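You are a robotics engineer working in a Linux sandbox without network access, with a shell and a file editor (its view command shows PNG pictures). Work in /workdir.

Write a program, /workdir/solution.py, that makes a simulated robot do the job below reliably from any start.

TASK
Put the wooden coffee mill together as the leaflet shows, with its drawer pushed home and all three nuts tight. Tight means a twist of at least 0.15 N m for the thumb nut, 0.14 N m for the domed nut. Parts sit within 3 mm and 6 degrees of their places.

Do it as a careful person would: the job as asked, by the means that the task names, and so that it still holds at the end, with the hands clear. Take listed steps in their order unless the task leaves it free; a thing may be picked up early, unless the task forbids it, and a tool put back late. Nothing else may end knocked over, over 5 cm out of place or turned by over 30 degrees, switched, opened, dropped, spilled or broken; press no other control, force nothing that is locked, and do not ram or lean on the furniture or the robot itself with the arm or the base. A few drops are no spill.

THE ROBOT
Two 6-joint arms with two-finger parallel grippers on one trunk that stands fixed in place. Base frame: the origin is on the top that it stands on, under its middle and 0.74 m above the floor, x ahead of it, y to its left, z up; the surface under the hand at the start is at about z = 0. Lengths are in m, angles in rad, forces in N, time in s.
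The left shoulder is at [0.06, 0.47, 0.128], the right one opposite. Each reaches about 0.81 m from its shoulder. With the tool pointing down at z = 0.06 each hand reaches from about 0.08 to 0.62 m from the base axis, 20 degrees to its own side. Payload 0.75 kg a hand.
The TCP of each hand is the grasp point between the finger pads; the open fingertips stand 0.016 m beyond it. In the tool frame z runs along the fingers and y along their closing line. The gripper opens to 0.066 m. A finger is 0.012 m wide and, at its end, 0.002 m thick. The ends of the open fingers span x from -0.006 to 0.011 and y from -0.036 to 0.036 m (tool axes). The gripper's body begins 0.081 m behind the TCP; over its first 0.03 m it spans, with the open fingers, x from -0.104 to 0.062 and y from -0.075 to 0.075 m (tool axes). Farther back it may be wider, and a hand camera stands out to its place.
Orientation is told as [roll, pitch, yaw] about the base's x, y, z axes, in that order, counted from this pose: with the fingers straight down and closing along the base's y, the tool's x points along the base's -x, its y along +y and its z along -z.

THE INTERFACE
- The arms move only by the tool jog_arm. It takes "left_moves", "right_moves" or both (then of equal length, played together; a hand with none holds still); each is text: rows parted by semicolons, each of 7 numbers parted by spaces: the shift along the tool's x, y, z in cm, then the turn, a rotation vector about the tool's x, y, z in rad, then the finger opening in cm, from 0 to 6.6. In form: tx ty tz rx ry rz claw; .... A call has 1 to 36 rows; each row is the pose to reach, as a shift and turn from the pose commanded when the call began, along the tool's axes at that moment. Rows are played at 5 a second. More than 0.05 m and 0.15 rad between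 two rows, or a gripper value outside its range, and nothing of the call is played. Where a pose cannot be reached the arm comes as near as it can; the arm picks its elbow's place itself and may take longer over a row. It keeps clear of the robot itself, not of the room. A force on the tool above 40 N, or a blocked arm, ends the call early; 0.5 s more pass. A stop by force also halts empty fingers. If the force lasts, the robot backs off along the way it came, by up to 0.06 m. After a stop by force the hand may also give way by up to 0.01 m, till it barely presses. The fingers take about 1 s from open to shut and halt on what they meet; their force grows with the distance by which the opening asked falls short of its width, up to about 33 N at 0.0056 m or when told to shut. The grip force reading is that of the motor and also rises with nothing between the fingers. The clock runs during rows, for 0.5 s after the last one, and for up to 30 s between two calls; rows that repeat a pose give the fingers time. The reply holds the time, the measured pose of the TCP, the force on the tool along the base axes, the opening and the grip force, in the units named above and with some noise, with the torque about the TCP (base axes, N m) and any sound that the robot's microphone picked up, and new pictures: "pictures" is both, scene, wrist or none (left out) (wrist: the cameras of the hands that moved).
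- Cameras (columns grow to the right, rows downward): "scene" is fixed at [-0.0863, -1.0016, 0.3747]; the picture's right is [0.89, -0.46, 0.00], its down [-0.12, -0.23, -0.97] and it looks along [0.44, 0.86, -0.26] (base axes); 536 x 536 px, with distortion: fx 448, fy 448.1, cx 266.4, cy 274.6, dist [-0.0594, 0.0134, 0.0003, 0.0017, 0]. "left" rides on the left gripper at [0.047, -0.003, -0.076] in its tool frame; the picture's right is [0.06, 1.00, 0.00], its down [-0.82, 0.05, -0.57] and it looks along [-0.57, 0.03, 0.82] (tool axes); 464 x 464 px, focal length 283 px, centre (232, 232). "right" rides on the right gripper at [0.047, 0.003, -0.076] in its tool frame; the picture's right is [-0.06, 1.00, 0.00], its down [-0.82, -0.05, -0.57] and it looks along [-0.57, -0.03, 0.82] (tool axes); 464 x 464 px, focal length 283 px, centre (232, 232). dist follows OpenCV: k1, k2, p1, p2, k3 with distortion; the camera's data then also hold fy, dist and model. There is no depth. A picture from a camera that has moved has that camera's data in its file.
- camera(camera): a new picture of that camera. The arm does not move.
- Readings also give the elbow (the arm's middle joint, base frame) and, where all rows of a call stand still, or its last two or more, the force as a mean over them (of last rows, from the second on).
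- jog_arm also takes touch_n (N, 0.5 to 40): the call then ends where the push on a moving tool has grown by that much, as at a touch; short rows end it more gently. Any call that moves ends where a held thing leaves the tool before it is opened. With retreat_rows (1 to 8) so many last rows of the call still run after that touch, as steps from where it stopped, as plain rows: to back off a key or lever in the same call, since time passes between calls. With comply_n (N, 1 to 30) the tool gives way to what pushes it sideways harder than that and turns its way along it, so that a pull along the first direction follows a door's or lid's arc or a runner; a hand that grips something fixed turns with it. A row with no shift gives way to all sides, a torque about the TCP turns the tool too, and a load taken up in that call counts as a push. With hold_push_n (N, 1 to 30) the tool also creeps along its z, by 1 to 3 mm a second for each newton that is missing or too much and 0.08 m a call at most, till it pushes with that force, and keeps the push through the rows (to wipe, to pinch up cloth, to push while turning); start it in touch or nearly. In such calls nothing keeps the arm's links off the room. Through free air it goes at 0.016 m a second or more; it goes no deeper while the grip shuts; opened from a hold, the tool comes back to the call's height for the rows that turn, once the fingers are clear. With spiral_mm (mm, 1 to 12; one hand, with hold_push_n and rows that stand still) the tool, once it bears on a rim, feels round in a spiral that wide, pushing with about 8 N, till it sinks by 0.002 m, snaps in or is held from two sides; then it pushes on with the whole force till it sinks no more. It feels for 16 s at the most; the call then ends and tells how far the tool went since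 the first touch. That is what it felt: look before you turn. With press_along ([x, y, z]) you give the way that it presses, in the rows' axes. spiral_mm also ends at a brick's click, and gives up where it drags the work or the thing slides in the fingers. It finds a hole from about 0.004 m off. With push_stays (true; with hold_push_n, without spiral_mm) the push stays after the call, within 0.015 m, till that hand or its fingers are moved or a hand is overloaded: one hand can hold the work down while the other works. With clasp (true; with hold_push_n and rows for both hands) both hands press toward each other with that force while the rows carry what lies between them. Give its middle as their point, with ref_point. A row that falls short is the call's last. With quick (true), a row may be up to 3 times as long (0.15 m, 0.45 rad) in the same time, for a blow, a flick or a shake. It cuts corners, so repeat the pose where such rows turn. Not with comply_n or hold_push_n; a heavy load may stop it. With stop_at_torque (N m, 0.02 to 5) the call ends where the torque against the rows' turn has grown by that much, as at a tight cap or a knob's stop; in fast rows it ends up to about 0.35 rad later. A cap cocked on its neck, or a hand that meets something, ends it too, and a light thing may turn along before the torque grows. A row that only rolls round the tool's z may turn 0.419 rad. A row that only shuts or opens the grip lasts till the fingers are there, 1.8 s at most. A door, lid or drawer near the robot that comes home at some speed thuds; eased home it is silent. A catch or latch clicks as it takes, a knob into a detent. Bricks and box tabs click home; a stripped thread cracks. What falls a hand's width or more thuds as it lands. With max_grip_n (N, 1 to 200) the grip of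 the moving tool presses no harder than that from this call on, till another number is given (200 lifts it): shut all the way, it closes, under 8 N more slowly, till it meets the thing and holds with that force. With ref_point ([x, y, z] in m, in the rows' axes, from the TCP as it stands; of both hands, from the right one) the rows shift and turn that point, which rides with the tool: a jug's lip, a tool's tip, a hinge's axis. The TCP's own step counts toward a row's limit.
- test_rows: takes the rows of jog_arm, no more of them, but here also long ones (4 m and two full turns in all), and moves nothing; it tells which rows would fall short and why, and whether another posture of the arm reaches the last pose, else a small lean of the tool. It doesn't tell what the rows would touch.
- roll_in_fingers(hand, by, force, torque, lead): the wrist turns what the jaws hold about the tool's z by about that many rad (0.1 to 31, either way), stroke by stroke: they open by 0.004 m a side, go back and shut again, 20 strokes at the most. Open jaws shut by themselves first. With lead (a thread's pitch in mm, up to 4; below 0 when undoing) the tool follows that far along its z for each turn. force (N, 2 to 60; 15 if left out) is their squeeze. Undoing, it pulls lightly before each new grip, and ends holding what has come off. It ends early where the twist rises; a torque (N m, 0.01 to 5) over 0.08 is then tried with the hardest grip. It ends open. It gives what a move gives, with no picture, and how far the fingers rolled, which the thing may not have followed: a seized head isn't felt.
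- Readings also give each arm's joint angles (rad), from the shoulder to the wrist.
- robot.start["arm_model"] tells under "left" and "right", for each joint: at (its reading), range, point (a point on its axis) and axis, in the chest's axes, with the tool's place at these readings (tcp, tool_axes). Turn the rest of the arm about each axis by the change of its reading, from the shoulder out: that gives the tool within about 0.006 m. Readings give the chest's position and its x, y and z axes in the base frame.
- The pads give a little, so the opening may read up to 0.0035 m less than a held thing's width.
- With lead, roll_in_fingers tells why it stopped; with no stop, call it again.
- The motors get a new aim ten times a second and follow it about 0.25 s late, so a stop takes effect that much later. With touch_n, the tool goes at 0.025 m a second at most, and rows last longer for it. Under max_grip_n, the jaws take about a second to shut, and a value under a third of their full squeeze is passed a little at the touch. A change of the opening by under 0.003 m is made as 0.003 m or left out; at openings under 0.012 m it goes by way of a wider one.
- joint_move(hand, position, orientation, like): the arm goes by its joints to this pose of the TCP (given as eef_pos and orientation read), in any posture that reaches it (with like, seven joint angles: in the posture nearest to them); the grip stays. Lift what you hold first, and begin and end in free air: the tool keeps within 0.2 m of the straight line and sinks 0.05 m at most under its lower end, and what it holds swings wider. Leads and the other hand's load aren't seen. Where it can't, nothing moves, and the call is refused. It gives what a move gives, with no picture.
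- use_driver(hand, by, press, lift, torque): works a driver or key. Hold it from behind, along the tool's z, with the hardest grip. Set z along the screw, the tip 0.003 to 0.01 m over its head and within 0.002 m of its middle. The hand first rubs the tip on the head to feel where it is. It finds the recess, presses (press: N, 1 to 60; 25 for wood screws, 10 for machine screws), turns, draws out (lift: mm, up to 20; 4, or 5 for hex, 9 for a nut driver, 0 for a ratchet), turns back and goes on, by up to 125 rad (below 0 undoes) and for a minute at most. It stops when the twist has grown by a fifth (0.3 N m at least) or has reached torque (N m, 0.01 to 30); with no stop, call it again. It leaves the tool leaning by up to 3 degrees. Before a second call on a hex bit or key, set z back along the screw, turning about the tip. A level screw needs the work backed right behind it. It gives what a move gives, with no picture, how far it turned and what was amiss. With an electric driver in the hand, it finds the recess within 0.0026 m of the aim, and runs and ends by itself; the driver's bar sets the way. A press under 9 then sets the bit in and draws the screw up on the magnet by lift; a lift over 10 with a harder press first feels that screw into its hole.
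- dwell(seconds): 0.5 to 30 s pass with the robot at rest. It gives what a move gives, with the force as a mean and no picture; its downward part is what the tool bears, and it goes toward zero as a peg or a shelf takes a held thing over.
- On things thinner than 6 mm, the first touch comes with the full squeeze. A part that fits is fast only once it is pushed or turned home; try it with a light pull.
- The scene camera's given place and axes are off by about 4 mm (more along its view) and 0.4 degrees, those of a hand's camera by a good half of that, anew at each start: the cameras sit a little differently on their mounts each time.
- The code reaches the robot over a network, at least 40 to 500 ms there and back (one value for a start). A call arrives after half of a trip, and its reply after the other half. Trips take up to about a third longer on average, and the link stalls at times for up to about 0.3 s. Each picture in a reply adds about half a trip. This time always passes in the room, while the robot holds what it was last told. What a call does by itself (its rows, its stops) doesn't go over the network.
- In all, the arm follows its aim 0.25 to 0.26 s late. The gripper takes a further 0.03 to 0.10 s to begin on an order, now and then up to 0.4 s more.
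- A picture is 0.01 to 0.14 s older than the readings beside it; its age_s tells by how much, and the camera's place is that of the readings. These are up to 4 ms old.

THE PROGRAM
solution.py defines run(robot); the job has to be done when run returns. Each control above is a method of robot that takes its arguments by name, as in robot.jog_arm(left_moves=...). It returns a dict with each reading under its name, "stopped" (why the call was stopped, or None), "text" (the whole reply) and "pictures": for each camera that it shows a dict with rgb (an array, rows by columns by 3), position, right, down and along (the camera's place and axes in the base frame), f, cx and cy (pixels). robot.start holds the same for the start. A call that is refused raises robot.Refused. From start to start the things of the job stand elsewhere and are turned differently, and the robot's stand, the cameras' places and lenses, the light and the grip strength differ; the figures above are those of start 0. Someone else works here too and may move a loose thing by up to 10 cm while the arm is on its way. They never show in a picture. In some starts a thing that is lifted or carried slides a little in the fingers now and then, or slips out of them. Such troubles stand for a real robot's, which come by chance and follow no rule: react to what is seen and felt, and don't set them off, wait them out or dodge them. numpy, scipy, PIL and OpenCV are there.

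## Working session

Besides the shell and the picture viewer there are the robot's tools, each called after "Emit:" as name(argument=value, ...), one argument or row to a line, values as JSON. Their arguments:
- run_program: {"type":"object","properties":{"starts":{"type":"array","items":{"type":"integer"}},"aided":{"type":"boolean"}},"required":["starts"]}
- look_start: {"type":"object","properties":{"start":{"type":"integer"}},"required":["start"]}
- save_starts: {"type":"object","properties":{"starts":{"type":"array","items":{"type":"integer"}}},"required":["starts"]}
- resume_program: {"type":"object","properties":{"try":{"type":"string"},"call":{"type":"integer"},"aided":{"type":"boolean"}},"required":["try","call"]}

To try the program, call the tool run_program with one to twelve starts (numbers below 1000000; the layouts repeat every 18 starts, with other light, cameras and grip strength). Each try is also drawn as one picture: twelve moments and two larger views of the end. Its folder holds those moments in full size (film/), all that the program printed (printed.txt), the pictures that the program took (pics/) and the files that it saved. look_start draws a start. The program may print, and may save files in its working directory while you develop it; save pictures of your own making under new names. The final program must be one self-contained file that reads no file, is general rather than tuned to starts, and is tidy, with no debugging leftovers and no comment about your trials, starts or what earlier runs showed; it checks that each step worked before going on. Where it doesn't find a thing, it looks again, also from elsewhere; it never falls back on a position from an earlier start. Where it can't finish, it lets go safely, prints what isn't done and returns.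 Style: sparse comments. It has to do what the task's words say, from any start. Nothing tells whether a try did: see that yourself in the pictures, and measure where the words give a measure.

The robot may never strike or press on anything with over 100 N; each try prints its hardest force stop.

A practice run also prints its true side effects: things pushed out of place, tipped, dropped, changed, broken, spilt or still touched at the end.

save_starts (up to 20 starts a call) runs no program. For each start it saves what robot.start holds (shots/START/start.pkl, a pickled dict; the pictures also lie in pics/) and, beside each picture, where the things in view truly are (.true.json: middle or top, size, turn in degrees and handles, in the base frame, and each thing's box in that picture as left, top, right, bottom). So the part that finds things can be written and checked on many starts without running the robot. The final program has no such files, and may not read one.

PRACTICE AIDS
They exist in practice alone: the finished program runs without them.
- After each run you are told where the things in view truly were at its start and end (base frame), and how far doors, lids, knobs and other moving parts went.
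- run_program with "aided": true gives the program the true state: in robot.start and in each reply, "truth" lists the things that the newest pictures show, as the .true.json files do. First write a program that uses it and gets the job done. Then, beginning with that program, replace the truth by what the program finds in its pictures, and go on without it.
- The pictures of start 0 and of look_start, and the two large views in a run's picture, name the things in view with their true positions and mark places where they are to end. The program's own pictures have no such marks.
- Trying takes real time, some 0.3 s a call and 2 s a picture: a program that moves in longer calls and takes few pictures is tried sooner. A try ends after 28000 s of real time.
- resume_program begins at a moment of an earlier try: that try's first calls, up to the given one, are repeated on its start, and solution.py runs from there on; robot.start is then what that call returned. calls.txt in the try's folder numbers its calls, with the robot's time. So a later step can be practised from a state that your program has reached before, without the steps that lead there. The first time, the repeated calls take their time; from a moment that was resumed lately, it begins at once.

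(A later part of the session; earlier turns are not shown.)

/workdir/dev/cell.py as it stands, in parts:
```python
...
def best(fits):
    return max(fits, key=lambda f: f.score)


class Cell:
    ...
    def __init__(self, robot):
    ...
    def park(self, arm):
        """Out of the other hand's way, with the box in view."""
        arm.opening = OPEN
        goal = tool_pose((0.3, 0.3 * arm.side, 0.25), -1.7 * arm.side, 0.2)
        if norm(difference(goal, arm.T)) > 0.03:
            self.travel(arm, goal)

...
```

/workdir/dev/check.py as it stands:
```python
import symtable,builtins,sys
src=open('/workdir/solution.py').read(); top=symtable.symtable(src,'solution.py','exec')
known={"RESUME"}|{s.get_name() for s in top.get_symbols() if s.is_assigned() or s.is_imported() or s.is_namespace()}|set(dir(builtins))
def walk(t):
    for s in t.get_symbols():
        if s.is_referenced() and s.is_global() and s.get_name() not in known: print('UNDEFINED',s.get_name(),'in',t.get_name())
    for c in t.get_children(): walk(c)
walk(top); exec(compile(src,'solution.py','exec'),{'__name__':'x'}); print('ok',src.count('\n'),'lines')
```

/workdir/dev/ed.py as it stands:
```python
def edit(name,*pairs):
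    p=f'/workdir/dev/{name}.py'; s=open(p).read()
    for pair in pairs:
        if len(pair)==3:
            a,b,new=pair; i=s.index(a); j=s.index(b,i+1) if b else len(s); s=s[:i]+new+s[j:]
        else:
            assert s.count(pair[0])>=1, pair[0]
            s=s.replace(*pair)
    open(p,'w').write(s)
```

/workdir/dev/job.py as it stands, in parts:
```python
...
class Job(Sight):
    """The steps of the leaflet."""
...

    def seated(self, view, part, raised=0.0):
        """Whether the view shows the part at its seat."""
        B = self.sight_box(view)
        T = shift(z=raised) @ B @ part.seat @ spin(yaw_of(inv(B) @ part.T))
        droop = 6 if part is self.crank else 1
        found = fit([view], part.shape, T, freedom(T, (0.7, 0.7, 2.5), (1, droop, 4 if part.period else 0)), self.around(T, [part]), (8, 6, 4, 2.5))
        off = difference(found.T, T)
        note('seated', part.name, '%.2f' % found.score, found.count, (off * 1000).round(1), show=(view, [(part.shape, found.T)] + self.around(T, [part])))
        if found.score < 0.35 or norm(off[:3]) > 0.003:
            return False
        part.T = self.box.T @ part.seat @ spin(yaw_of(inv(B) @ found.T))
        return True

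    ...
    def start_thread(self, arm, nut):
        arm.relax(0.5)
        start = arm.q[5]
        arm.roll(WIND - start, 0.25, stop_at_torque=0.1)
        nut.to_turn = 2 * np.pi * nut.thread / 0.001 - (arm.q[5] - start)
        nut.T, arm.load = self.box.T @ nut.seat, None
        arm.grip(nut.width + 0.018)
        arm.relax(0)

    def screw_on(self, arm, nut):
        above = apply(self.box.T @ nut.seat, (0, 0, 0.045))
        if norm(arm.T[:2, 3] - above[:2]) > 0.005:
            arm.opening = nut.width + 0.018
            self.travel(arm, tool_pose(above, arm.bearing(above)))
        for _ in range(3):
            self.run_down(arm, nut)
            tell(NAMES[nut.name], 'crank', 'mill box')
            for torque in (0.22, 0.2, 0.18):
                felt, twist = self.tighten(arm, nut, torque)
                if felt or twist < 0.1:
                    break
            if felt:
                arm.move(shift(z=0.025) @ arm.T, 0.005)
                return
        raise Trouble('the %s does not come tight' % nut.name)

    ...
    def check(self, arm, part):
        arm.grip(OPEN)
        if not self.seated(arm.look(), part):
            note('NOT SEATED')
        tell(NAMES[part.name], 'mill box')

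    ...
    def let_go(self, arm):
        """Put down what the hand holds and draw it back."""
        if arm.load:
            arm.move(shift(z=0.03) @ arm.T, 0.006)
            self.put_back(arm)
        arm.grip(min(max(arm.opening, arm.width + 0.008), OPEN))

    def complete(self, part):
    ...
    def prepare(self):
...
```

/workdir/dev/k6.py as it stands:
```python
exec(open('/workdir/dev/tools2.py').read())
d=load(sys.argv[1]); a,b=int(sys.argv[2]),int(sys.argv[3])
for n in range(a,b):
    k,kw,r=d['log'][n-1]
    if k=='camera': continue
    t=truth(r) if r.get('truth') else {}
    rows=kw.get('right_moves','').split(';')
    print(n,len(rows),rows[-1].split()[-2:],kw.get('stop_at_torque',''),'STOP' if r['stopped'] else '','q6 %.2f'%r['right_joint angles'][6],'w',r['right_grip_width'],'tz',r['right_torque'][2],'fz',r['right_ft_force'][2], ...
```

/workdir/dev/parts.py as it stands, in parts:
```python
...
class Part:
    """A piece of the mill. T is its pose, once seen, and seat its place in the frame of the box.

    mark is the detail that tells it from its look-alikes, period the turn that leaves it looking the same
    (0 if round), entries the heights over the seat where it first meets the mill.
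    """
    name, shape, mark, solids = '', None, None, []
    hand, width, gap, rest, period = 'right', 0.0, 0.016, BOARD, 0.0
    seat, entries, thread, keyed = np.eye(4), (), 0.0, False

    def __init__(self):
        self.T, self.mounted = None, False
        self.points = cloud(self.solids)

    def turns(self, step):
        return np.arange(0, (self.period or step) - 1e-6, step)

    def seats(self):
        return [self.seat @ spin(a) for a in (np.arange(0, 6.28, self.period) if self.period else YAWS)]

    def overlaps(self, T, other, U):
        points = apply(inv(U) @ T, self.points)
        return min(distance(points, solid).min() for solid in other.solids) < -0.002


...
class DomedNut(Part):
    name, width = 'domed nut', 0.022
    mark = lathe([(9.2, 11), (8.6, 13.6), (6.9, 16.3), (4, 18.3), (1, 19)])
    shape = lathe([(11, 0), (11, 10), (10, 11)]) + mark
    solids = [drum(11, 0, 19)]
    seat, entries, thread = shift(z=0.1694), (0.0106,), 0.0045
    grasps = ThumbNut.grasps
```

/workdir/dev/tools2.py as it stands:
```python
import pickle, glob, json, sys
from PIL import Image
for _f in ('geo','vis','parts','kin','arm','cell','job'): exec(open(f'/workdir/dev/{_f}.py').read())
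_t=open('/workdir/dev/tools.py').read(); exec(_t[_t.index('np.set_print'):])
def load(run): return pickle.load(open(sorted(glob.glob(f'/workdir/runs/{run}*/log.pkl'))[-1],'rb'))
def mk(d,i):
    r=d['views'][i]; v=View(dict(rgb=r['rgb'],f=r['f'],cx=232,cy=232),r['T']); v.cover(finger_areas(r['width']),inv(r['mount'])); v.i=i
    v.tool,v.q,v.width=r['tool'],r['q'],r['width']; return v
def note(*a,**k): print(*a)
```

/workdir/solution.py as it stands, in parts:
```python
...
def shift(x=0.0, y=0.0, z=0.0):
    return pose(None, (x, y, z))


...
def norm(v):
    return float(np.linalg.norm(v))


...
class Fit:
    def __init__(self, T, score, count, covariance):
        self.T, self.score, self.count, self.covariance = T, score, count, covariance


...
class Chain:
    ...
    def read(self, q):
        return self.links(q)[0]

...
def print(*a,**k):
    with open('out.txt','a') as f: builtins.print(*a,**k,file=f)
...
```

```bash
cd /workdir; export OMP_NUM_THREADS=1; cp dev/job.py dev/job_v2.py; cp dev/cell.py dev/cell_v2.py; cp dev/parts.py dev/parts_v2.py
python3 - <<'E'
exec(open('dev/ed.py').read())
edit('parts',("    seat, entries, thread, keyed = np.eye(4), (), 0.0, False\n","    seat, entries, thread, pitch, keyed = np.eye(4), (), 0.0, 0.001, False\n"),
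 ("seat, entries, thread = shift(z=0.1694), (0.0106,), 0.0045","seat, entries, thread, pitch = shift(z=0.1694), (0.0106,), 0.0045, 0.00075"))
edit('job',("nut.thread / 0.001 - (arm.q[5] - start)","nut.thread / nut.pitch - (arm.q[5] - start)"),
 ("for torque in (0.22, 0.2, 0.18):","for torque in (0.22, 0.22, 0.2, 0.2, 0.18):"),
 ("    def seated(self, view, part, raised=0.0):","    def seated(self, view, part):"),
 ("T = shift(z=raised) @ B @ part.seat","T = B @ part.seat"),
 ("if found.score < 0.35 or norm(off[:3]) > 0.003:","if found.score < 0.35 or norm(off[:2]) > 0.003 or abs(off[2]) > (0.009 if part is self.crank else 0.003):"))
edit('cell',("    return max(fits, key=lambda f: f.score)","    return max(fits, key=lambda f: f.score, default=Fit(np.eye(4), 0.0, 0))"))
edit('vis',("def __init__(self, T, score, count, covariance):","def __init__(self, T, score, count, covariance=None):"))
E
cat > dev/fin.py <<'E'


def run(robot):
    job, done = Job(robot), 0
    try:
        job.prepare()
        for part in job.steps:
            job.complete(part)
            done += 1
    except (Trouble, robot.Refused) as trouble:
        print('Giving up: %s.' % trouble)
    for arm in job.arms.values():
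        try:
            job.let_go(arm)
            job.park(arm)
        except (Trouble, robot.Refused) as trouble:
            print('The %s hand is not clear: %s.' % (arm.name, trouble))
    if done < len(job.steps):
        print('Not done: %s.' % ', '.join(part.name for part in job.steps[done:]))
    else:
        print('The mill is together.')
E
cat > f <<'E'
#!/usr/bin/env python3
# builds the final file
import re,subprocess
src=''.join(open(f'/workdir/dev/{f}.py').read() for f in 'geo vis parts kin arm cell job fin'.split())
src=re.sub(r'(?m)^ *(note|tell)\(.*\n','',src)
src=re.sub(r'\n{4,}','\n\n\n',src).rstrip()+'\n'
open('/workdir/solution.py','w').write(src); subprocess.run(['python3','/workdir/dev/check.py'])
E
chmod +x f; grep -n "NOT SEATED" dev/job.py; ls runs/026_start22; grep -n "slipped\|left the tool" runs/*/out.txt | cut -c1-250
```

```text
442:            note('NOT SEATED')
calls.txt
film
film.png
log.pkl
out.txt
pics
printed.txt
solution.py
runs/015_start4/out.txt:43:  [260] jog_arm NOTE stopped in row 6 (right hand): the held thing left the tool; the commanded pose is now the measured one ['stopped in row 6 (right hand): the held thing left the tool; the commanded pose is now the measu
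runs/017_start4/out.txt:12:  [279] jog_arm NOTE stopped in row 2 (right hand): the held thing left the tool; the commanded pose is now the measured one ['stopped in row 2 (right hand): the held thing left the tool; the commanded pose is now the measu
runs/020_start4/out.txt:27:  [326] jog_arm NOTE ['stopped in row 3 (right hand): the held thing left the tool; the commanded pose is now the measured one']
runs/029_start22/out.txt:83:  [260] jog_arm NOTE stopped in row 9 (left hand): the held thing left the tool
runs/029_start22/out.txt:84:Trouble with the hopper: the hopper slipped out of the fingers.
runs/030_start22/out.txt:87:  [471] jog_arm NOTE stopped in row 4 (left hand): the held thing left the tool
runs/030_start22/out.txt:88:Trouble with the hopper: the hopper slipped out of the fingers.
```

```bash
cd /workdir; export OMP_NUM_THREADS=1; ./b m5
```

```text
ok 1763 lines
```

Emit:
run_program(
  starts=[38,36,37,39,42,43],
  aided=true,
)

```text
start 38: the program ran to its end; ended at 790 s after 342 calls; force stops 0; side effects: none; picture: runs/032_start38/film.png
truly, at the start (base frame, m): mill box middle [0.267, 0.027, 0.077], turned -93.0 degrees; grounds drawer middle [0.275, 0.358, 0.031], turned -97.0 degrees; burr ring middle [0.392, 0.359, 0.027], turned -97.0 degrees; burr shaft middle [0.365, 0.261, 0.075], turned -97.0 degrees; brass hopper middle [0.23, 0.228, 0.027], turned -97.0 degrees; shaft bridge middle [0.417, -0.299, 0.026], turned -87.0 degrees; notched collar middle [0.302, -0.395, 0.015], turned -87.0 degrees; mill crank middle [0.339, -0.296, 0.04], turned -87.0 degrees; domed nut middle [0.239, -0.348, 0.02], turned -87.0 degrees; thumb nut middle [0.243, -0.228, 0.016], turned -87.0 degrees; thumb nut middle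 [0.246, -0.288, 0.016], turned -87.0 degrees; mill fittings board middle [0.327, -0.304, 0.011], turned -87.0 degrees; box mill leaflet middle [0.617, -0.387, 0.133], turned -88.0 degrees; mill parts board middle [0.308, 0.288, 0.012], turned -97.0 degrees
truly, at the end (base frame, m): mill box middle [0.272, 0.022, 0.077], turned -96.0 degrees; grounds drawer middle [0.252, 0.025, 0.031], turned -95.0 degrees; burr ring middle [0.272, 0.022, 0.092], turned -148.0 degrees; burr shaft middle [0.273, 0.022, 0.117], turned -97.0 degrees; brass hopper middle [0.272, 0.022, 0.116], turned -105.0 degrees; shaft bridge middle [0.273, 0.023, 0.138], turned 85.0 degrees; notched collar middle [0.302, -0.395, 0.015], turned -87.0 degrees; mill crank middle [0.339, -0.296, 0.04], turned -87.0 degrees; domed nut middle [0.239, -0.348, 0.02], turned -87.0 degrees; thumb nut middle [0.246, -0.288, 0.016], turned -87.0 degrees; mill parts board middle [0.308, 0.288, 0.012], turned -97.0 degrees; mill fittings board middle [0.327, -0.304, 0.011], turned -87.0 degrees; box mill leaflet middle [0.617, -0.387, 0.133], turned -88.0 degrees

start 36: the program ran to its end; ended at 1353 s after 616 calls; force stops 0; side effects: none; picture: runs/032_start36/film.png
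truly, at the start (base frame, m): mill box middle [0.219, -0.058, 0.077], turned -106.0 degrees; grounds drawer middle [0.283, 0.267, 0.031], turned -92.0 degrees; burr ring middle [0.399, 0.278, 0.027], turned -92.0 degrees; burr shaft middle [0.38, 0.178, 0.075], turned -92.0 degrees; brass hopper middle [0.248, 0.134, 0.027], turned -92.0 degrees; shaft bridge middle [0.415, -0.33, 0.026], turned -90.0 degrees; notched collar middle [0.295, -0.42, 0.015], turned -90.0 degrees; mill crank middle [0.337, -0.324, 0.04], turned -90.0 degrees; domed nut middle [0.235, -0.37, 0.02], turned -90.0 degrees; thumb nut middle [0.245, -0.25, 0.016], turned -90.0 degrees; thumb nut middle [0.245, -0.31, 0.016], turned -90.0 degrees; mill fittings board middle [0.325, -0.33, 0.011], turned -90.0 degrees; box mill leaflet middle [0.622, -0.385, 0.133], turned -91.0 degrees; mill parts board middle [0.321, 0.201, 0.012], turned -92.0 degrees
truly, at the end (base frame, m): mill box middle [0.244, -0.061, 0.077], turned -119.0 degrees; grounds drawer middle [0.227, -0.051, 0.031], turned -119.0 degrees; burr ring middle [0.245, -0.062, 0.092], turned -137.0 degrees; burr shaft middle [0.245, -0.062, 0.117], turned -128.0 degrees; brass hopper middle [0.246, -0.062, 0.116], turned -148.0 degrees; shaft bridge middle [0.245, -0.061, 0.138], turned -119.0 degrees; notched collar middle [0.245, -0.062, 0.153], turned -43.0 degrees; mill crank middle [0.224, -0.1, 0.178], turned -118.0 degrees; domed nut middle [0.245, -0.062, 0.178], turned -176.0 degrees; thumb nut middle [0.221, -0.106, 0.147], turned -79.0 degrees; thumb nut middle [0.269, -0.018, 0.147], turned -91.0 degrees; mill fittings board middle [0.325, -0.33, 0.011], turned -90.0 degrees; mill parts board middle [0.321,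 0.201, 0.012], turned -92.0 degrees; box mill leaflet middle [0.622, -0.385, 0.133], turned -91.0 degrees
truly, parts that move: pink cake box front wall turns from 90 (shut) to 0 (open) degrees: 0 at the start, 0 to 0 on the way, 0 at the end; pink cake box left front ear turns from 90 (shut) to 0 (open) degrees: -0 at the start, -0 to -0 on the way, -0 at the end; pink cake box left outer wall turns from 90 (shut) to 0 (open) degrees: 0 at the start, 0 to 0 on the way, 0 at the end; pink cake box right inner wall turns from 90 (shut) to 0 (open) degrees: 0 at the start, 0 to 0 on the way, 0 at the end

start 37: the program ran to its end; ended at 750 s after 353 calls; force stops 0; side effects: none; picture: runs/032_start37/film.png
truly, at the start (base frame, m): mill box middle [0.231, -0.03, 0.077], turned -102.0 degrees; grounds drawer middle [0.279, 0.267, 0.031], turned -89.0 degrees; burr ring middle [0.395, 0.285, 0.027], turned -89.0 degrees; burr shaft middle [0.382, 0.184, 0.075], turned -89.0 degrees; brass hopper middle [0.253, 0.132, 0.027], turned -89.0 degrees; shaft bridge middle [0.417, -0.333, 0.026], turned -89.0 degrees; notched collar middle [0.298, -0.424, 0.015], turned -89.0 degrees; mill crank middle [0.339, -0.327, 0.04], turned -89.0 degrees; domed nut middle [0.237, -0.375, 0.02], turned -89.0 degrees; thumb nut middle [0.246, -0.255, 0.016], turned -89.0 degrees; thumb nut middle [0.246, -0.315, 0.016], turned -89.0 degrees; mill parts board middle [0.321, 0.203, 0.012], turned -89.0 degrees; mill fittings board middle [0.327, -0.334, 0.011], turned -89.0 degrees; box mill leaflet middle [0.578, -0.438, 0.133], turned -92.0 degrees
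truly, at the end (base frame, m): mill box middle [0.261, -0.032, 0.077], turned -108.0 degrees; grounds drawer middle [0.242, -0.025, 0.031], turned -108.0 degrees; burr ring middle [0.262, -0.032, 0.092], turned -134.0 degrees; burr shaft middle [0.261, -0.032, 0.117], turned -110.0 degrees; brass hopper middle [0.262, -0.031, 0.116], turned -135.0 degrees; shaft bridge middle [0.262, -0.031, 0.138], turned -108.0 degrees; notched collar middle [0.298, -0.424, 0.015], turned -89.0 degrees; mill crank middle [0.339, -0.327, 0.04], turned -89.0 degrees; domed nut middle [0.237, -0.375, 0.02], turned -89.0 degrees; thumb nut middle [0.246, -0.079, 0.147], turned -79.0 degrees; thumb nut middle [0.246, -0.315, 0.016], turned -89.0 degrees; mill fittings board middle [0.327, -0.334, 0.011], turned -89.0 degrees; mill parts board middle [0.321, 0.203, 0.012], turned -89.0 degrees; box mill leaflet middle [0.578, -0.438, 0.133], turned -92.0 degrees
truly, parts that move: pink cake box front wall turns from 90 (shut) to 0 (open) degrees: 0 at the start, 0 to 0 on the way, 0 at the end; pink cake box right front ear turns from 90 (shut) to 0 (open) degrees: -0 at the start, -0 to -0 on the way, -0 at the end

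start 39: the program ran to its end; ended at 1496 s after 681 calls; force stops 0; side effects: none; picture: runs/032_start39/film.png
truly, at the start (base frame, m): mill box middle [0.233, -0.046, 0.077], turned -118.0 degrees; grounds drawer middle [0.274, 0.339, 0.031], turned -88.0 degrees; burr ring middle [0.389, 0.358, 0.027], turned -88.0 degrees; burr shaft middle [0.378, 0.258, 0.075], turned -88.0 degrees; brass hopper middle [0.25, 0.203, 0.027], turned -88.0 degrees; shaft bridge middle [0.415, -0.28, 0.026], turned -90.0 degrees; notched collar middle [0.295, -0.37, 0.015], turned -90.0 degrees; mill crank middle [0.337, -0.274, 0.04], turned -90.0 degrees; domed nut middle [0.235, -0.32, 0.02], turned -90.0 degrees; thumb nut middle [0.245, -0.2, 0.016], turned -90.0 degrees; thumb nut middle [0.245, -0.26, 0.016], turned -90.0 degrees; mill fittings board middle [0.325, -0.28, 0.011], turned -90.0 degrees; mill parts board middle [0.317, 0.275, 0.012], turned -88.0 degrees; box mill leaflet middle [0.601, -0.395, 0.133], turned -90.0 degrees
truly, at the end (base frame, m): mill box middle [0.236, -0.051, 0.077], turned -130.0 degrees; grounds drawer middle [0.221, -0.038, 0.031], turned -130.0 degrees; burr ring middle [0.237, -0.052, 0.092], turned -158.0 degrees; burr shaft middle [0.237, -0.052, 0.117], turned -140.0 degrees; brass hopper middle [0.238, -0.052, 0.116], turned -129.0 degrees; shaft bridge middle [0.237, -0.052, 0.138], turned -131.0 degrees; notched collar middle [0.236, -0.053, 0.154], turned -51.0 degrees; mill crank middle [0.208, -0.086, 0.178], turned -130.0 degrees; domed nut middle [0.236, -0.052, 0.178], turned 162.0 degrees; thumb nut middle [0.269, -0.014, 0.147], turned -120.0 degrees; thumb nut middle [0.205,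 -0.09, 0.147], turned -78.0 degrees; mill fittings board middle [0.325, -0.28, 0.011], turned -90.0 degrees; mill parts board middle [0.317, 0.275, 0.012], turned -88.0 degrees; box mill leaflet middle [0.601, -0.395, 0.133], turned -90.0 degrees; jar tray middle [0.255, -0.32, -0.185], turned -90.0 degrees

start 42: the program ran to its end; ended at 1412 s after 729 calls; force stops 0; side effects: none; picture: runs/032_start42/film.png
truly, at the start (base frame, m): mill box middle [0.256, -0.089, 0.077], turned -55.0 degrees; grounds drawer middle [0.276, 0.276, 0.031], turned -92.0 degrees; burr ring middle [0.393, 0.288, 0.027], turned -92.0 degrees; burr shaft middle [0.375, 0.188, 0.075], turned -92.0 degrees; brass hopper middle [0.243, 0.142, 0.027], turned -92.0 degrees; shaft bridge middle [0.416, -0.319, 0.026], turned -86.0 degrees; notched collar middle [0.303, -0.417, 0.015], turned -86.0 degrees; mill crank middle [0.338, -0.318, 0.04], turned -86.0 degrees; domed nut middle [0.239, -0.371, 0.02], turned -86.0 degrees; thumb nut middle [0.241, -0.25, 0.016], turned -86.0 degrees; thumb nut middle [0.245, -0.31, 0.016], turned -86.0 degrees; mill fittings board middle [0.327, -0.325, 0.011], turned -86.0 degrees; mill parts board middle [0.315, 0.21, 0.012], turned -92.0 degrees; box mill leaflet middle [0.626, -0.394, 0.133], turned -85.0 degrees
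truly, at the end (base frame, m): mill box middle [0.272, -0.07, 0.077], turned -78.0 degrees; grounds drawer middle [0.252, -0.073, 0.031], turned -78.0 degrees; burr ring middle [0.272, -0.07, 0.092], turned -139.0 degrees; burr shaft middle [0.273, -0.07, 0.117], turned -74.0 degrees; brass hopper middle [0.273, -0.07, 0.116], turned -123.0 degrees; shaft bridge middle [0.273, -0.069, 0.138], turned -78.0 degrees; notched collar middle [0.303, -0.417, 0.015], turned -86.0 degrees; mill crank middle [0.338, -0.318, 0.04], turned -86.0 degrees; domed nut middle [0.239, -0.371, 0.02], turned -86.0 degrees; thumb nut middle [0.241, -0.25, 0.016], turned -86.0 degrees; thumb nut middle [0.283, -0.119, 0.147], turned -50.0 degrees; mill fittings board middle [0.327, -0.325, 0.011], turned -86.0 degrees; mill parts board middle [0.314, 0.21, 0.012], turned -92.0 degrees; box mill leaflet middle [0.626, -0.394, 0.133], turned -85.0 degrees
truly, parts that move: pink cake box right front ear turns from 90 (shut) to 0 (open) degrees: -0 at the start, -0 to -0 on the way, -0 at the end; pink cake box front wall turns from 90 (shut) to 0 (open) degrees: 0 at the start, 0 to 0 on the way, 0 at the end; pink cake box left front ear turns from 90 (shut) to 0 (open) degrees: -0 at the start, -0 to -0 on the way, -0 at the end

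start 43: the program ran to its end; ended at 526 s after 237 calls; force stops 0; side effects: none; picture: runs/032_start43/film.png
truly, at the start (base frame, m): mill box middle [0.22, -0.016, 0.077], turned -119.0 degrees; grounds drawer middle [0.287, 0.319, 0.031], turned -97.0 degrees; burr ring middle [0.404, 0.319, 0.027], turned -97.0 degrees; burr shaft middle [0.377, 0.222, 0.075], turned -97.0 degrees; brass hopper middle [0.242, 0.188, 0.027], turned -97.0 degrees; shaft bridge middle [0.416, -0.29, 0.026], turned -93.0 degrees; notched collar middle [0.291, -0.373, 0.015], turned -93.0 degrees; mill crank middle [0.338, -0.279, 0.04], turned -93.0 degrees; domed nut middle [0.234, -0.32, 0.02], turned -93.0 degrees; thumb nut middle [0.251, -0.201, 0.016], turned -93.0 degrees; thumb nut middle [0.247, -0.261, 0.016], turned -93.0 degrees; mill fittings board middle [0.326, -0.285, 0.011], turned -93.0 degrees; mill parts board middle [0.32, 0.249, 0.012], turned -97.0 degrees; box mill leaflet middle [0.627, -0.386, 0.133], turned -91.0 degrees
truly, at the end (base frame, m): mill box middle [0.223, -0.018, 0.077], turned -120.0 degrees; grounds drawer middle [0.206, -0.007, 0.031], turned -120.0 degrees; burr ring middle [0.225, -0.018, 0.092], turned -141.0 degrees; burr shaft middle [0.224, -0.019, 0.117], turned -113.0 degrees; brass hopper middle [0.226, -0.019, 0.116], turned -135.0 degrees; shaft bridge middle [0.416, -0.29, 0.026], turned -93.0 degrees; notched collar middle [0.291, -0.373, 0.015], turned -93.0 degrees; mill crank middle [0.338, -0.279, 0.04], turned -93.0 degrees; domed nut middle [0.234, -0.32, 0.02], turned -93.0 degrees; thumb nut middle [0.251, -0.201, 0.016], turned -93.0 degrees; thumb nut middle [0.247, -0.261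, 0.016], turned -93.0 degrees; mill fittings board middle [0.326, -0.285, 0.011], turned -93.0 degrees; mill parts board middle [0.32, 0.249, 0.012], turned -97.0 degrees; box mill leaflet middle [0.627, -0.386, 0.133], turned -91.0 degrees
```

```bash
cd /workdir; for s in 38 37; do ./o 032_start$s | grep -v '\] load 0\.[6-9]\|\] survey\|\] closed\|\] cal ' | tail -32 | cut -c1-200; done
```

```text
[193] seated hopper 0.77 574 [-0.9 -1.2 -0.4 -7. 5.1 -0. ]
 TRUTH mill box [0.272, 0.026] -94/0; brass hopper [ 0 0 116] -10/0
[194] plan bridge cost 2.64 yaw [-86. 86.] lean 10.0
[226] sunk to 0.3 [-0.5 0.6 19.8 -7.6 5.1]
[230] seated bridge 0.80 233 [ 0.1 0.2 0.6 -1.2 4. -0.9]
 TRUTH mill box [0.272, 0.026] -94/0; shaft bridge [ -1 2 138] 180/0
[230] plan thumb nut cost 0.05 yaw [60. 71.] lean 0.0
[254] sunk to 6.2 [-0.8 -0.2 19.8 -3.1 3.2]
 [291] jog_arm NOTE stopped in row 9 (right hand): the torque grew by the amount asked
[292] run down, left -0.1
 TRUTH mill box [0.272, 0.022] -96/0; mill crank [309 100 40] 9/0; thumb nut [ 49 1 147] 23/0; thumb nut2 [311 7 16] 9/0
 [300] jog_arm NOTE stopped in row 4 (right hand): the torque grew by the amount asked
[300] tighten 0.22 True 0.0208 -0.14 q6 0.16
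[304] seated thumb nut 0.78 161 [-0.1 -0.1 0.1 -6.2 1.6 -0. ]
 TRUTH mill box [0.272, 0.022] -96/0; thumb nut [ 49 1 147] 15/0; thumb nut2 [311 7 16] 9/0
Trouble with the thumb nut: there is no way to take the thumb nut to its place.
 TRUTH mill box [0.272, 0.022] -96/0; thumb nut [ 49 1 147] 15/0; thumb nut2 [311 7 16] 9/0
[308] find box 0.81 361 [-0.6 0.3 -0.1 1.4]
Trouble with the thumb nut: there is no way to take the thumb nut to its place.
 TRUTH mill box [0.272, 0.022] -96/0; thumb nut [ 49 1 147] 15/0; thumb nut2 [311 7 16] 9/0
[320] find box 0.81 372 [ 0.3 -0.4 -0.3 -0.8]
Trouble with the thumb nut: there is no way to take the thumb nut to its place.
 TRUTH mill box [0.272, 0.022] -96/0; thumb nut [ 49 1 147] 15/0; thumb nut2 [311 7 16] 9/0
[332] find box 0.81 357 [-0.4 0. -0.1 0.5]
Trouble with the thumb nut: there is no way to take the thumb nut to its place.
 TRUTH mill box [0.272, 0.022] -96/0; thumb nut [ 49 1 147] 15/0; thumb nut2 [311 7 16] 9/0
Traceback (most recent call last):
<run_path>.Trouble: the thumb nut is not done

[205] seated hopper 0.62 576 [ 0.8 -1. -0.4 -5.5 -5.8 -0. ]
 TRUTH mill box [0.261, -0.032] -103/0; brass hopper [ 1 1 116] -27/0
[206] plan bridge cost 1.37 yaw [92. 77.] lean 0.0
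[238] sunk to 0.1 [ 0.5 0.3 12.2 -10.7 -5. ]
[242] seated bridge 0.85 263 [ 0.5 -0.1 0.7 0.9 1.7 0.1]
 TRUTH mill box [0.261, -0.032] -103/0; shaft bridge [ 0 1 138] 0/0
[242] plan thumb nut cost 0.02 yaw [45. 62.] lean 0.0
[267] sunk to 1.6 [ 0.8 1.3 23.6 -10.1 0.1]
 [302] jog_arm NOTE stopped in row 14 (right hand): the torque grew by the amount asked
[303] run down, left -0.2
 TRUTH mill box [0.261, -0.032] -108/0; mill crank [256 165 40] 19/0; thumb nut [ 50 1 147] 37/0; thumb nut2 [274 73 16] 19/0
 [311] jog_arm NOTE stopped in row 4 (right hand): the torque grew by the amount asked
[311] tighten 0.22 True 0.0206 -0.15 q6 0.17
[315] seated thumb nut 0.76 153 [-0.1 -0.1 -0.1 -6.7 4.5 -0. ]
 TRUTH mill box [0.261, -0.032] -108/0; thumb nut [ 49 0 147] 29/0; thumb nut2 [274 73 16] 19/0
Trouble with the thumb nut: there is no way to take the thumb nut to its place.
 TRUTH mill box [0.261, -0.032] -108/0; thumb nut [ 49 0 147] 29/0; thumb nut2 [274 73 16] 19/0
[319] find box 0.81 314 [ 0. 0.1 -0.2 1.5]
Trouble with the thumb nut: there is no way to take the thumb nut to its place.
 TRUTH mill box [0.261, -0.032] -108/0; thumb nut [ 49 0 147] 29/0; thumb nut2 [274 73 16] 19/0
[331] find box 0.82 315 [-0.4 -0.4 -0.3 0.9]
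Trouble with the thumb nut: there is no way to take the thumb nut to its place.
 TRUTH mill box [0.261, -0.032] -108/0; thumb nut [ 49 0 147] 29/0; thumb nut2 [274 73 16] 19/0
[343] find box 0.81 312 [ 0.1 0. -0.3 -1.8]
Trouble with the thumb nut: there is no way to take the thumb nut to its place.
 TRUTH mill box [0.261, -0.032] -108/0; thumb nut [ 49 0 147] 29/0; thumb nut2 [274 73 16] 19/0
Traceback (most recent call last):
<run_path>.Trouble: the thumb nut is not done
```

```bash
cd /workdir; for s in 42 43; do ./o 032_start$s | grep -v '\] load 0\.[6-9]\|\] survey\|\] closed\|\] cal ' | tail -45 | cut -c1-200; done
```

```text
 TRUTH mill box [0.272, -0.069] -77/0; mill crank [257 8 40] -9/0; thumb nut [169 -71 16] -9/0; thumb nut2 [ 49 1 147] 32/0
[506] tighten 0.22 False 0.021 0.07 q6 0.40
 [516] jog_arm NOTE stopped in row 3 (right hand): the torque grew by the amount asked
[517] run down, left -0.8
 TRUTH mill box [0.272, -0.069] -78/0; mill crank [257 13 40] -8/0; thumb nut [171 -68 16] -8/0; thumb nut2 [ 50 1 147] 33/0
[526] tighten 0.22 False 0.021 0.17 q6 0.38
[536] tighten 0.22 False 0.021 0.15 q6 0.41
[543] tighten 0.2 False 0.021 0.11 q6 0.41
[552] tighten 0.2 False 0.021 0.13 q6 0.40
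[562] tighten 0.18 False 0.021 0.08 q6 0.40
Trouble with the thumb nut: the thumb nut does not come tight.
 TRUTH mill box [0.272, -0.07] -78/0; thumb nut [170 -68 16] -8/0; thumb nut2 [ 49 1 147] 31/0
[567] find box 0.74 345 [-0.5 -0. -0.5 2. ]
 [577] jog_arm NOTE stopped in row 3 (right hand): the torque grew by the amount asked
[578] run down, left -1.0
 TRUTH mill box [0.272, -0.07] -78/0; mill crank [256 13 40] -8/0; thumb nut [170 -68 16] -8/0; thumb nut2 [ 50 1 147] 31/0
[587] tighten 0.22 False 0.021 0.11 q6 0.39
[594] tighten 0.22 False 0.021 0.1 q6 0.39
[602] tighten 0.2 False 0.021 0.15 q6 0.40
[611] tighten 0.2 False 0.021 0.11 q6 0.40
[621] tighten 0.18 False 0.021 0.14 q6 0.40
 [629] jog_arm NOTE stopped in row 3 (right hand): the torque grew by the amount asked
[630] run down, left -1.1
 TRUTH mill box [0.272, -0.07] -78/0; mill crank [256 13 40] -8/0; thumb nut [170 -68 16] -8/0; thumb nut2 [ 49 1 147] 30/0
[639] tighten 0.22 False 0.021 0.13 q6 0.39
[648] tighten 0.22 False 0.021 0.16 q6 0.39
[658] tighten 0.2 False 0.021 0.18 q6 0.39
[665] tighten 0.2 False 0.021 0.16 q6 0.39
[675] tighten 0.18 False 0.021 0.12 q6 0.40
 [684] jog_arm NOTE stopped in row 3 (right hand): the torque grew by the amount asked
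[685] run down, left -1.3
 TRUTH mill box [0.271, -0.07] -78/0; mill crank [257 14 40] -8/0; thumb nut [170 -67 16] -8/0; thumb nut2 [ 49 2 147] 29/0
[692] tighten 0.22 False 0.021 0.18 q6 0.40
[699] tighten 0.22 False 0.021 0.2 q6 0.38
[707] tighten 0.2 False 0.021 0.14 q6 0.40
[716] tighten 0.2 False 0.021 0.17 q6 0.39
[726] tighten 0.18 False 0.021 0.17 q6 0.38
Trouble with the thumb nut: the thumb nut does not come tight.
 TRUTH mill box [0.272, -0.07] -78/0; thumb nut [170 -68 16] -8/0; thumb nut2 [ 50 1 147] 28/0
Traceback (most recent call last):
<run_path>.Trouble: the thumb nut is not done

## /workdir/runs/032_start43/out.txt
[65] drawer grasp [-0.034 -0.0188 0.0374] 12.032113697747281
 TRUTH mill box [0.22, -0.016] -119/0; grounds drawer [ 1 -121 32] -1/1
[91] in [ 0.2 -0.8 -0.2] [ 0. 0.1 0.1 -1. -1.3 -0.7]
[96] drawer out 42.3 0.78 203
 TRUTH mill box [0.22, -0.016] -119/0; grounds drawer [ -1 -62 31] -1/0
[102] drawer out -0.5 0.65 168
 TRUTH mill box [0.223, -0.018] -120/0; grounds drawer [ -1 -20 31] 0/0
[102] plan burr ring cost 0.00 yaw [-30. -74.] lean 0.0
[116] load 0.50/0.78 435 [ -1.5 0.2 0.2 -12.7 -67.8 -0. ] [ 0.1 0.1 4.4 -1.6 1.7 -0. ]
[129] sunk to -0.4 [ 0.3 0.2 -11.5 -1.4 1.9]
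[133] seated burr ring 0.79 398 [ 0.3 0.4 -0.4 3.2 -1.3 0. ]
 TRUTH mill box [0.223, -0.018] -120/0; burr ring [-1 1 92] -21/0
[133] plan burr shaft cost 0.06 yaw [-47. -74.] lean 10.0
[166] sunk to -0.9 [ 0.7 -2.1 -23.5 -2.8 4.5]
[170] seated burr shaft 0.75 179 [ -0.1 -0.1 -0.8 1.6 -0. 114. ]
 TRUTH mill box [0.223, -0.018] -120/0; burr shaft [ -1 1 117] 6/0
[170] plan hopper cost 0.13 yaw [ -60. -104.] lean 11.0
[194] sunk to -1.9 [ 1.5 -0.9 -20.6 -2.7 4.3]
[198] seated hopper 0.78 581 [ 1.9 -0.5 -0.3 -3.2 -4.1 0. ]
 TRUTH mill box [0.223, -0.018] -120/0; brass hopper [ -1 3 116] -15/0
Trouble with the bridge: there is no way to take the bridge to its place.
 TRUTH mill box [0.223, -0.018] -120/0; shaft bridge [139 303 26] 27/0
[203] find box 0.87 362 [-0.2 0.3 0. 2.8]
Trouble with the bridge: there is no way to take the bridge to its place.
 TRUTH mill box [0.223, -0.018] -120/0; shaft bridge [139 303 26] 27/0
[215] find box 0.88 356 [0.1 0.1 0. 0.1]
Trouble with the bridge: there is no way to take the bridge to its place.
 TRUTH mill box [0.223, -0.018] -120/0; shaft bridge [139 303 26] 27/0
[227] find box 0.88 358 [-0.3 0.2 -0.3 0.2]
Trouble with the bridge: there is no way to take the bridge to its place.
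 TRUTH mill box [0.223, -0.018] -120/0; shaft bridge [139 303 26] 27/0
Traceback (most recent call last):
<run_path>.Trouble: the bridge is not done
```

```bash
cd /workdir; export OMP_NUM_THREADS=1; for s in 38 36 37 39 42 43; do echo == $s; grep -h "closed" runs/032_start$s/out.txt | tail -1;  grep -h "tighten\|Trouble\|NOT S\|wiggle\|run down" runs/032_start$s/out.txt | head -34 | cut -c1-100 | sed 's/tighten/t/; s/run down, left/rd/' | tr '\n' ';'; echo; done; python3 dev/k6.py 032_start42 318 345 'thumb nut2' | cut -c1-130
```

```text
== 38
[240] closed [-1.2 -0.4 -1. ] width 0.0205 28.3
[292] rd -0.1;[300] t 0.22 True 0.0208 -0.14 q6 0.16;Trouble with the thumb nut: there is no way to take the thumb nut to its place.;Trouble with the thumb nut: there is no way to take the thumb nut to its place.;Trouble with the thumb nut: there is no way to take the thumb nut to its place.;Trouble with the thumb nut: there is no way to take the thumb nut to its place.;    raise Trouble('the %s is not done' % part.name);<run_path>.Trouble: the thumb nut is not done;
== 36
[500] closed [-0.5  0.8  0.8] width 0.0203 33.0
[306] rd -0.1;[313] t 0.22 True 0.0205 -0.16 q6 0.13;[378] rd -0.3;[387] t 0.22 True 0.0205 -0.13 q6 0.31;Trouble with the domed nut: the domed nut slipped out of the fingers.;[550] rd -2.8;[559] t 0.22 False 0.0205 0.21 q6 0.39;[566] t 0.22 False 0.0205 0.19 q6 0.40;[574] t 0.2 False 0.0205 0.2 q6 0.39;[584] t 0.2 False 0.0205 0.27 q6 0.39;[594] t 0.18 True 0.0208 -0.03 q6 0.06;
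== 37
[252] closed [0.3 0.2 0.4] width 0.0205 33.0
[303] rd -0.2;[311] t 0.22 True 0.0206 -0.15 q6 0.17;Trouble with the thumb nut: there is no way to take the thumb nut to its place.;Trouble with the thumb nut: there is no way to take the thumb nut to its place.;Trouble with the thumb nut: there is no way to take the thumb nut to its place.;Trouble with the thumb nut: there is no way to take the thumb nut to its place.;    raise Trouble('the %s is not done' % part.name);<run_path>.Trouble: the thumb nut is not done;
== 39
[485] closed [ 0.3 -0.1  0.1] width 0.0206 33.2
[309] rd 0.1;[318] t 0.22 True 0.0208 -0.15 q6 0.15;[381] rd -0.3;[389] t 0.22 False 0.0206 0.24 q6 0.38;[397] t 0.22 False 0.0206 0.19 q6 0.40;[404] t 0.2 True 0.0208 -0.11 q6 0.06;[466] wiggle 0.3 reached 4.1;[512] rd 33.4;[520] t 0.22 False 0.0204 0.05 q6 0.40;[554] rd -1.8;[561] t 0.22 False 0.0206 0.15 q6 0.40;[568] t 0.22 False 0.0208 0.16 q6 0.39;[575] t 0.2 False 0.0204 0.14 q6 0.41;[582] t 0.2 False 0.0208 0.2 q6 0.39;[589] t 0.18 False 0.0206 0.24 q6 0.39;[597] rd -1.9;[605] t 0.22 False 0.0204 0.14 q6 0.39;[613] t 0.22 False 0.0206 0.17 q6 0.39;[620] t 0.2 False 0.0208 0.21 q6 0.39;[628] t 0.2 True 0.0206 0.0 q6 0.20;Trouble with the domed nut: the left hand was stopped: out of reach.;[651] rd -1.9;[659] t 0.22 True 0.0208 0.06 q6 0.18;
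== 42
[268] closed [ 1.   0.5 -0.7] width 0.0207 21.3
[316] rd -0.2;[323] t 0.22 False 0.0209 0.1 q6 0.40;[330] t 0.22 False 0.0209 0.07 q6 0.39;[341] rd -0.3;[348] t 0.22 False 0.0209 0.08 q6 0.38;[357] rd -0.3;[366] t 0.22 False 0.0209 0.08 q6 0.39;Trouble with the thumb nut: the thumb nut does not come tight.;[381] rd -0.4;[390] t 0.22 False 0.0209 0.09 q6 0.41;[401] rd -0.5;[410] t 0.22 False 0.0209 0.08 q6 0.40;[421] rd -0.6;[428] t 0.22 False 0.0209 0.09 q6 0.39;Trouble with the thumb nut: the thumb nut does not come tight.;[444] rd -0.6;[453] t 0.22 False 0.021 0.11 q6 0.39;[463] t 0.22 False 0.0209 0.12 q6 0.40;[470] t 0.2 False 0.021 0.12 q6 0.40;[477] t 0.2 False 0.021 0.1 q6 0.40;[486] t 0.18 False 0.021 0.13 q6 0.40;[497] rd -0.7;[506] t 0.22 False 0.021 0.07 q6 0.40;[517] rd -0.8;[526] t 0.22 False 0.021 0.17 q6 0.38;[536] t 0.22 False 0.021 0.15 q6 0.41;[543] t 0.2 False 0.021 0.11 q6 0.41;[552] t 0.2 False 0.021 0.13 q6 0.40;[562] t 0.18 False 0.021 0.08 q6 0.40;Trouble with the thumb nut: the thumb nut does not come tight.;[578] rd -1.0;[587] t 0.22 False 0.021 0.11 q6 0.39;[594] t 0.22 False 0.021 0.1 q6 0.39;[602] t 0.2 False 0.021 0.15 q6 0.40;
== 43
[180] closed [-0.8  0.2  0.1] width 0.002 30.4
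Trouble with the bridge: there is no way to take the bridge to its place.;Trouble with the bridge: there is no way to take the bridge to its place.;Trouble with the bridge: there is no way to take the bridge to its place.;Trouble with the bridge: there is no way to take the bridge to its place.;    raise Trouble('the %s is not done' % part.name);<run_path>.Trouble: the bridge is not done;
319 10 ['-0.0049', '4.0000']   q6 -2.85 w 0.0398 tz 0.01 fz 7.7 z 0.1548 [-37.0, -86.0, -76.0] [0.0, -1.6, 0.1]
320 10 ['0.0054', '4.0000']   q6 -2.85 w 0.0398 tz 0.02 fz 4.9 z 0.1577 [-37.0, -86.0, -76.0] [-0.3, 0.0, 0.6]
321 2 ['0.0002', '4.0000']   q6 -2.85 w 0.0398 tz 0.03 fz -3.0 z 0.1576 [-37.0, -86.0, -76.0] [0.1, -0.6, -0.2]
322 2 ['0.0000', '0.0000']   q6 -2.85 w 0.0209 tz 0.0 fz -1.2 z 0.1576 [-37.0, -86.0, -76.0] [-1.1, -0.1, 0.9]
323 8 ['0.4000', '0.0000'] 0.22  q6 -2.45 w 0.0209 tz 0.1 fz -0.6 z 0.1581 [-41.0, -86.0, -76.0] [0.3, -0.4, 0.1]
324 2 ['0.0000', '3.1000']   q6 -2.44 w 0.0309 tz 0.0 fz -0.9 z 0.158 [-41.0, -86.0, -76.0] [0.5, 0.0, 0.7]
325 3 ['-0.4083', '4.0000']   q6 -2.85 w 0.0399 tz -0.03 fz -0.1 z 0.1581 [-41.0, -86.0, -76.0] [-0.3, 0.5, 0.1]
327 10 ['0.0017', '4.0000']   q6 -2.85 w 0.0399 tz -0.01 fz 4.4 z 0.1572 [-41.0, -86.0, -76.0] [0.3, -0.1, 0.6]
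328 2 ['0.0013', '4.0000']   q6 -2.85 w 0.0399 tz 0.01 fz -3.4 z 0.1571 [-41.0, -86.0, -76.0] [0.7, 0.3, 1.0]
329 2 ['0.0000', '0.0000']   q6 -2.85 w 0.0207 tz 0.0 fz -0.2 z 0.1572 [-41.0, -86.0, -76.0] [-0.4, 0.0, 0.1]
330 8 ['0.4000', '0.0000'] 0.22  q6 -2.45 w 0.0209 tz 0.07 fz 0.1 z 0.1574 [-41.0, -86.0, -76.0] [0.3, 0.7, -0.2]
331 2 ['0.0000', '3.1000']   q6 -2.45 w 0.0309 tz 0.05 fz 2.5 z 0.1573 [-41.0, -86.0, -76.0] [-0.7, -0.2, -0.4]
332 2 ['-0.3972', '4.0000']   q6 -2.84 w 0.0399 tz -0.03 fz -1.0 z 0.1573 [-41.0, -86.0, -76.0] [-0.2, 0.3, -0.7]
334 10 ['0.0040', '4.0000']   q6 -2.85 w 0.0399 tz -0.01 fz 4.1 z 0.1573 [-41.0, -86.0, -76.0] [-0.7, -1.0, 0.5]
335 10 ['0.0007', '4.0000']   q6 -2.85 w 0.0399 tz -0.02 fz 5.3 z 0.1573 [-41.0, -86.0, -76.0] [-0.5, 0.3, -0.3]
336 10 ['0.0007', '4.0000']   q6 -2.85 w 0.0399 tz -0.01 fz 4.3 z 0.1567 [-41.0, -86.0, -76.0] [0.9, 0.4, 0.8]
337 10 ['-0.0000', '4.0000']   q6 -2.85 w 0.0399 tz 0.0 fz 3.7 z 0.1567 [-41.0, -86.0, -76.0] [0.5, 0.0, -0.9]
338 2 ['0.0015', '4.0000']   q6 -2.85 w 0.0399 tz -0.01 fz -0.9 z 0.1568 [-41.0, -86.0, -76.0] [-0.4, -0.2, -0.3]
339 2 ['0.0000', '0.0000']   q6 -2.85 w 0.0207 tz 0.01 fz 0.5 z 0.1568 [-41.0, -86.0, -76.0] [0.0, 1.0, 0.2]
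340 25 ['1.8989', '0.0000'] 0.1 STOP q6 -2.79 w 0.0209 tz -0.07 fz 0.2 z 0.1569 [-41.0, -86.0, -76.0] [0.6, -0.8, -0.6]
341 2 ['0.0000', '3.1000']   q6 -2.80 w 0.0308 tz -0.05 fz -2.0 z 0.157 [-41.0, -86.0, -76.0] [0.2, -0.2, -0.1]
342 2 ['-0.0507', '4.0000']   q6 -2.85 w 0.0398 tz -0.03 fz -0.4 z 0.157 [-41.0, -86.0, -76.0] [-0.4, 0.8, 0.4]
344 10 ['-0.0106', '4.0000']   q6 -2.86 w 0.0398 tz 0.01 fz 4.8 z 0.1552 [-41.0, -86.0, -76.0] [0.0, 0.2, -1.4]
```

```bash
cd /workdir; grep -l "roll_in" runs/*/calls.txt; grep -h "roll_in" runs/*/out.txt | cut -c1-400 | head; for s in 36 39; do ./o 032_start$s | grep -v '\] load 0\.[6-9]\|\] survey\|\] cal ' | sed -n '/plan domed/,$p' | grep -v "tighten\|torque grew" | cut -c1-200; done; for f in runs/0*/out.txt; do grep -h "closed.*width" $f | awk '{print $NF}' | sort -n | tail -1; done | sort -n | uniq -c | tr '\n' ' '
```

```text
runs/013_start4/calls.txt
runs/020_start4/calls.txt
runs/021_start4/calls.txt
  [219] roll_in_fingers NOTE None ['fingers rolled: 3.63', 'strokes: 5']
  [221] roll_in_fingers NOTE the grip shut on nothing ['fingers rolled: 2.81', 'strokes: 3', 'stopped: the grip shut on nothing']
  [223] roll_in_fingers NOTE the jaws are shut, and hold nothing ['fingers rolled: 0.0', 'strokes: 0', 'stopped: the jaws are shut, and hold nothing']
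  [354] roll_in_fingers NOTE ['fingers rolled: 0.0', 'strokes: 0', 'stopped: the jaws are shut, and hold nothing']
  [361] roll_in_fingers NOTE ['fingers rolled: 0.0', 'strokes: 0', 'stopped: the jaws are shut, and hold nothing']
  [355] roll_in_fingers NOTE ['fingers rolled: 0.0', 'strokes: 2', 'stopped: the twist at the wrist rose to the torque asked for']
  [362] roll_in_fingers NOTE ['fingers rolled: 0.506', 'strokes: 1']
[462] plan domed nut cost 0.00 yaw [30. 61.] lean 0.0
[471] closed [-1. 0.9 0.6] width 0.0208 33.1
 [474] jog_arm NOTE stopped in row 6 (right hand): the held thing left the tool
Trouble with the domed nut: the domed nut slipped out of the fingers.
 TRUTH mill box [0.244, -0.061] -119/0; domed nut [206 150 20] 19/0
[479] find box 0.85 297 [ 0.3 0.7 -0.3 -0.1]
[489] bar 1.3 0 [ 2.5 0.1 -0.5 1.9 2.9 2.6]
[489] plan domed nut cost 0.00 yaw [30. 61.] lean 0.0
[500] closed [-0.5 0.8 0.8] width 0.0203 33.0
[512] sunk to 3.8 [ 0.4 1.6 19.4 -14.7 -0.5]
[550] run down, left -2.8
 TRUTH mill box [0.244, -0.061] -119/0; mill crank [-21 -39 178] 243/1; domed nut [ -1 0 179] 268/1
[598] seated domed nut 0.80 192 [ -0.5 0.6 0.1 -12.2 2.4 -0. ]
 TRUTH mill box [0.244, -0.061] -119/0; domed nut [ 0 1 178] 184/1
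[602] crank at -120 0.72 181
 TRUTH mill crank [-21 -38 178] 242/1
[615] crank at 0 0.76 179
 TRUTH mill crank [ 44 1 178] 1/0
 TRUTH mill box [0.244, -0.061] -119/0; grounds drawer [ -1 -20 31] 0/0; burr ring [ 0 1 92] -18/0; burr shaft [ 0 1 117] -9/0; brass hopper [ 0 2 116] -29/0; shaft bridge [ 0 1 138] 0/0; notched coll
[475] plan domed nut cost 0.00 yaw [45. 65.] lean 0.0
[485] closed [ 0.3 -0.1 0.1] width 0.0206 33.2
[499] sunk to 1.5 [ 0.5 1.4 20.4 -3.9 -0.8]
[512] run down, left 33.4
 TRUTH mill box [0.237, -0.051] -130/0; mill crank [ -5 -46 171] 263/12; domed nut [ -1 -1 183] 175/1
[554] run down, left -1.8
 TRUTH mill box [0.236, -0.051] -130/0; mill crank [-14 -41 178] 253/1; domed nut [ -1 0 179] 305/1
[597] run down, left -1.9
 TRUTH mill box [0.236, -0.051] -130/0; mill crank [-14 -41 178] 253/0; domed nut [ -1 1 178] 216/0
[632] seated domed nut 0.70 181 [-0.2 0.9 0.8 -8.8 4. -0. ]
 TRUTH mill box [0.236, -0.051] -130/0; domed nut [ -1 1 178] 182/1
 [634] jog_arm NOTE left hand out of reach, approached as far as the arm can: row 4 (row 4: the arm can't take that pose from this posture; short by 0.02 m and 0.105 rad)
Trouble with the domed nut: the left hand was stopped: out of reach.
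 TRUTH mill box [0.236, -0.051] -130/0; domed nut [ -1 1 178] 182/1
[639] find box 0.78 304 [ 0.3 0.7 -0.1 0.4]
[641] bar 1.3 0 [-1.3 -0. -0.6 -3.5 1.7 2. ]
[651] run down, left -1.9
 TRUTH mill box [0.236, -0.051] -130/0; mill crank [-12 -42 178] 255/1; domed nut [ -1 1 178] 187/1
[663] seated domed nut 0.70 181 [-0.7 0.7 0.5 -6.2 -3.2 -0. ]
 TRUTH mill box [0.236, -0.051] -130/0; domed nut [ 0 0 178] 184/1
[667] crank at -108 0.69 177
 TRUTH mill crank [-14 -41 178] 252/1
[680] crank at -0 0.68 214
 TRUTH mill crank [ 45 1 178] 0/1
 TRUTH mill box [0.236, -0.051] -130/0; grounds drawer [ 0 -20 31] 0/0; burr ring [ 0 1 92] -28/0; burr shaft [ 0 1 117] -10/1; brass hopper [ -1 2 116] 1/0; shaft bridge [ 0 1 138] -1/0; notched coll
      1 21.5       1 28.3       1 28.4       1 31.3       3 32.2       1 32.4       1 32.6       2 32.8       1 33.0       3 33.3       1 33.4       1 33.5       1 33.6       1 33.7 
```

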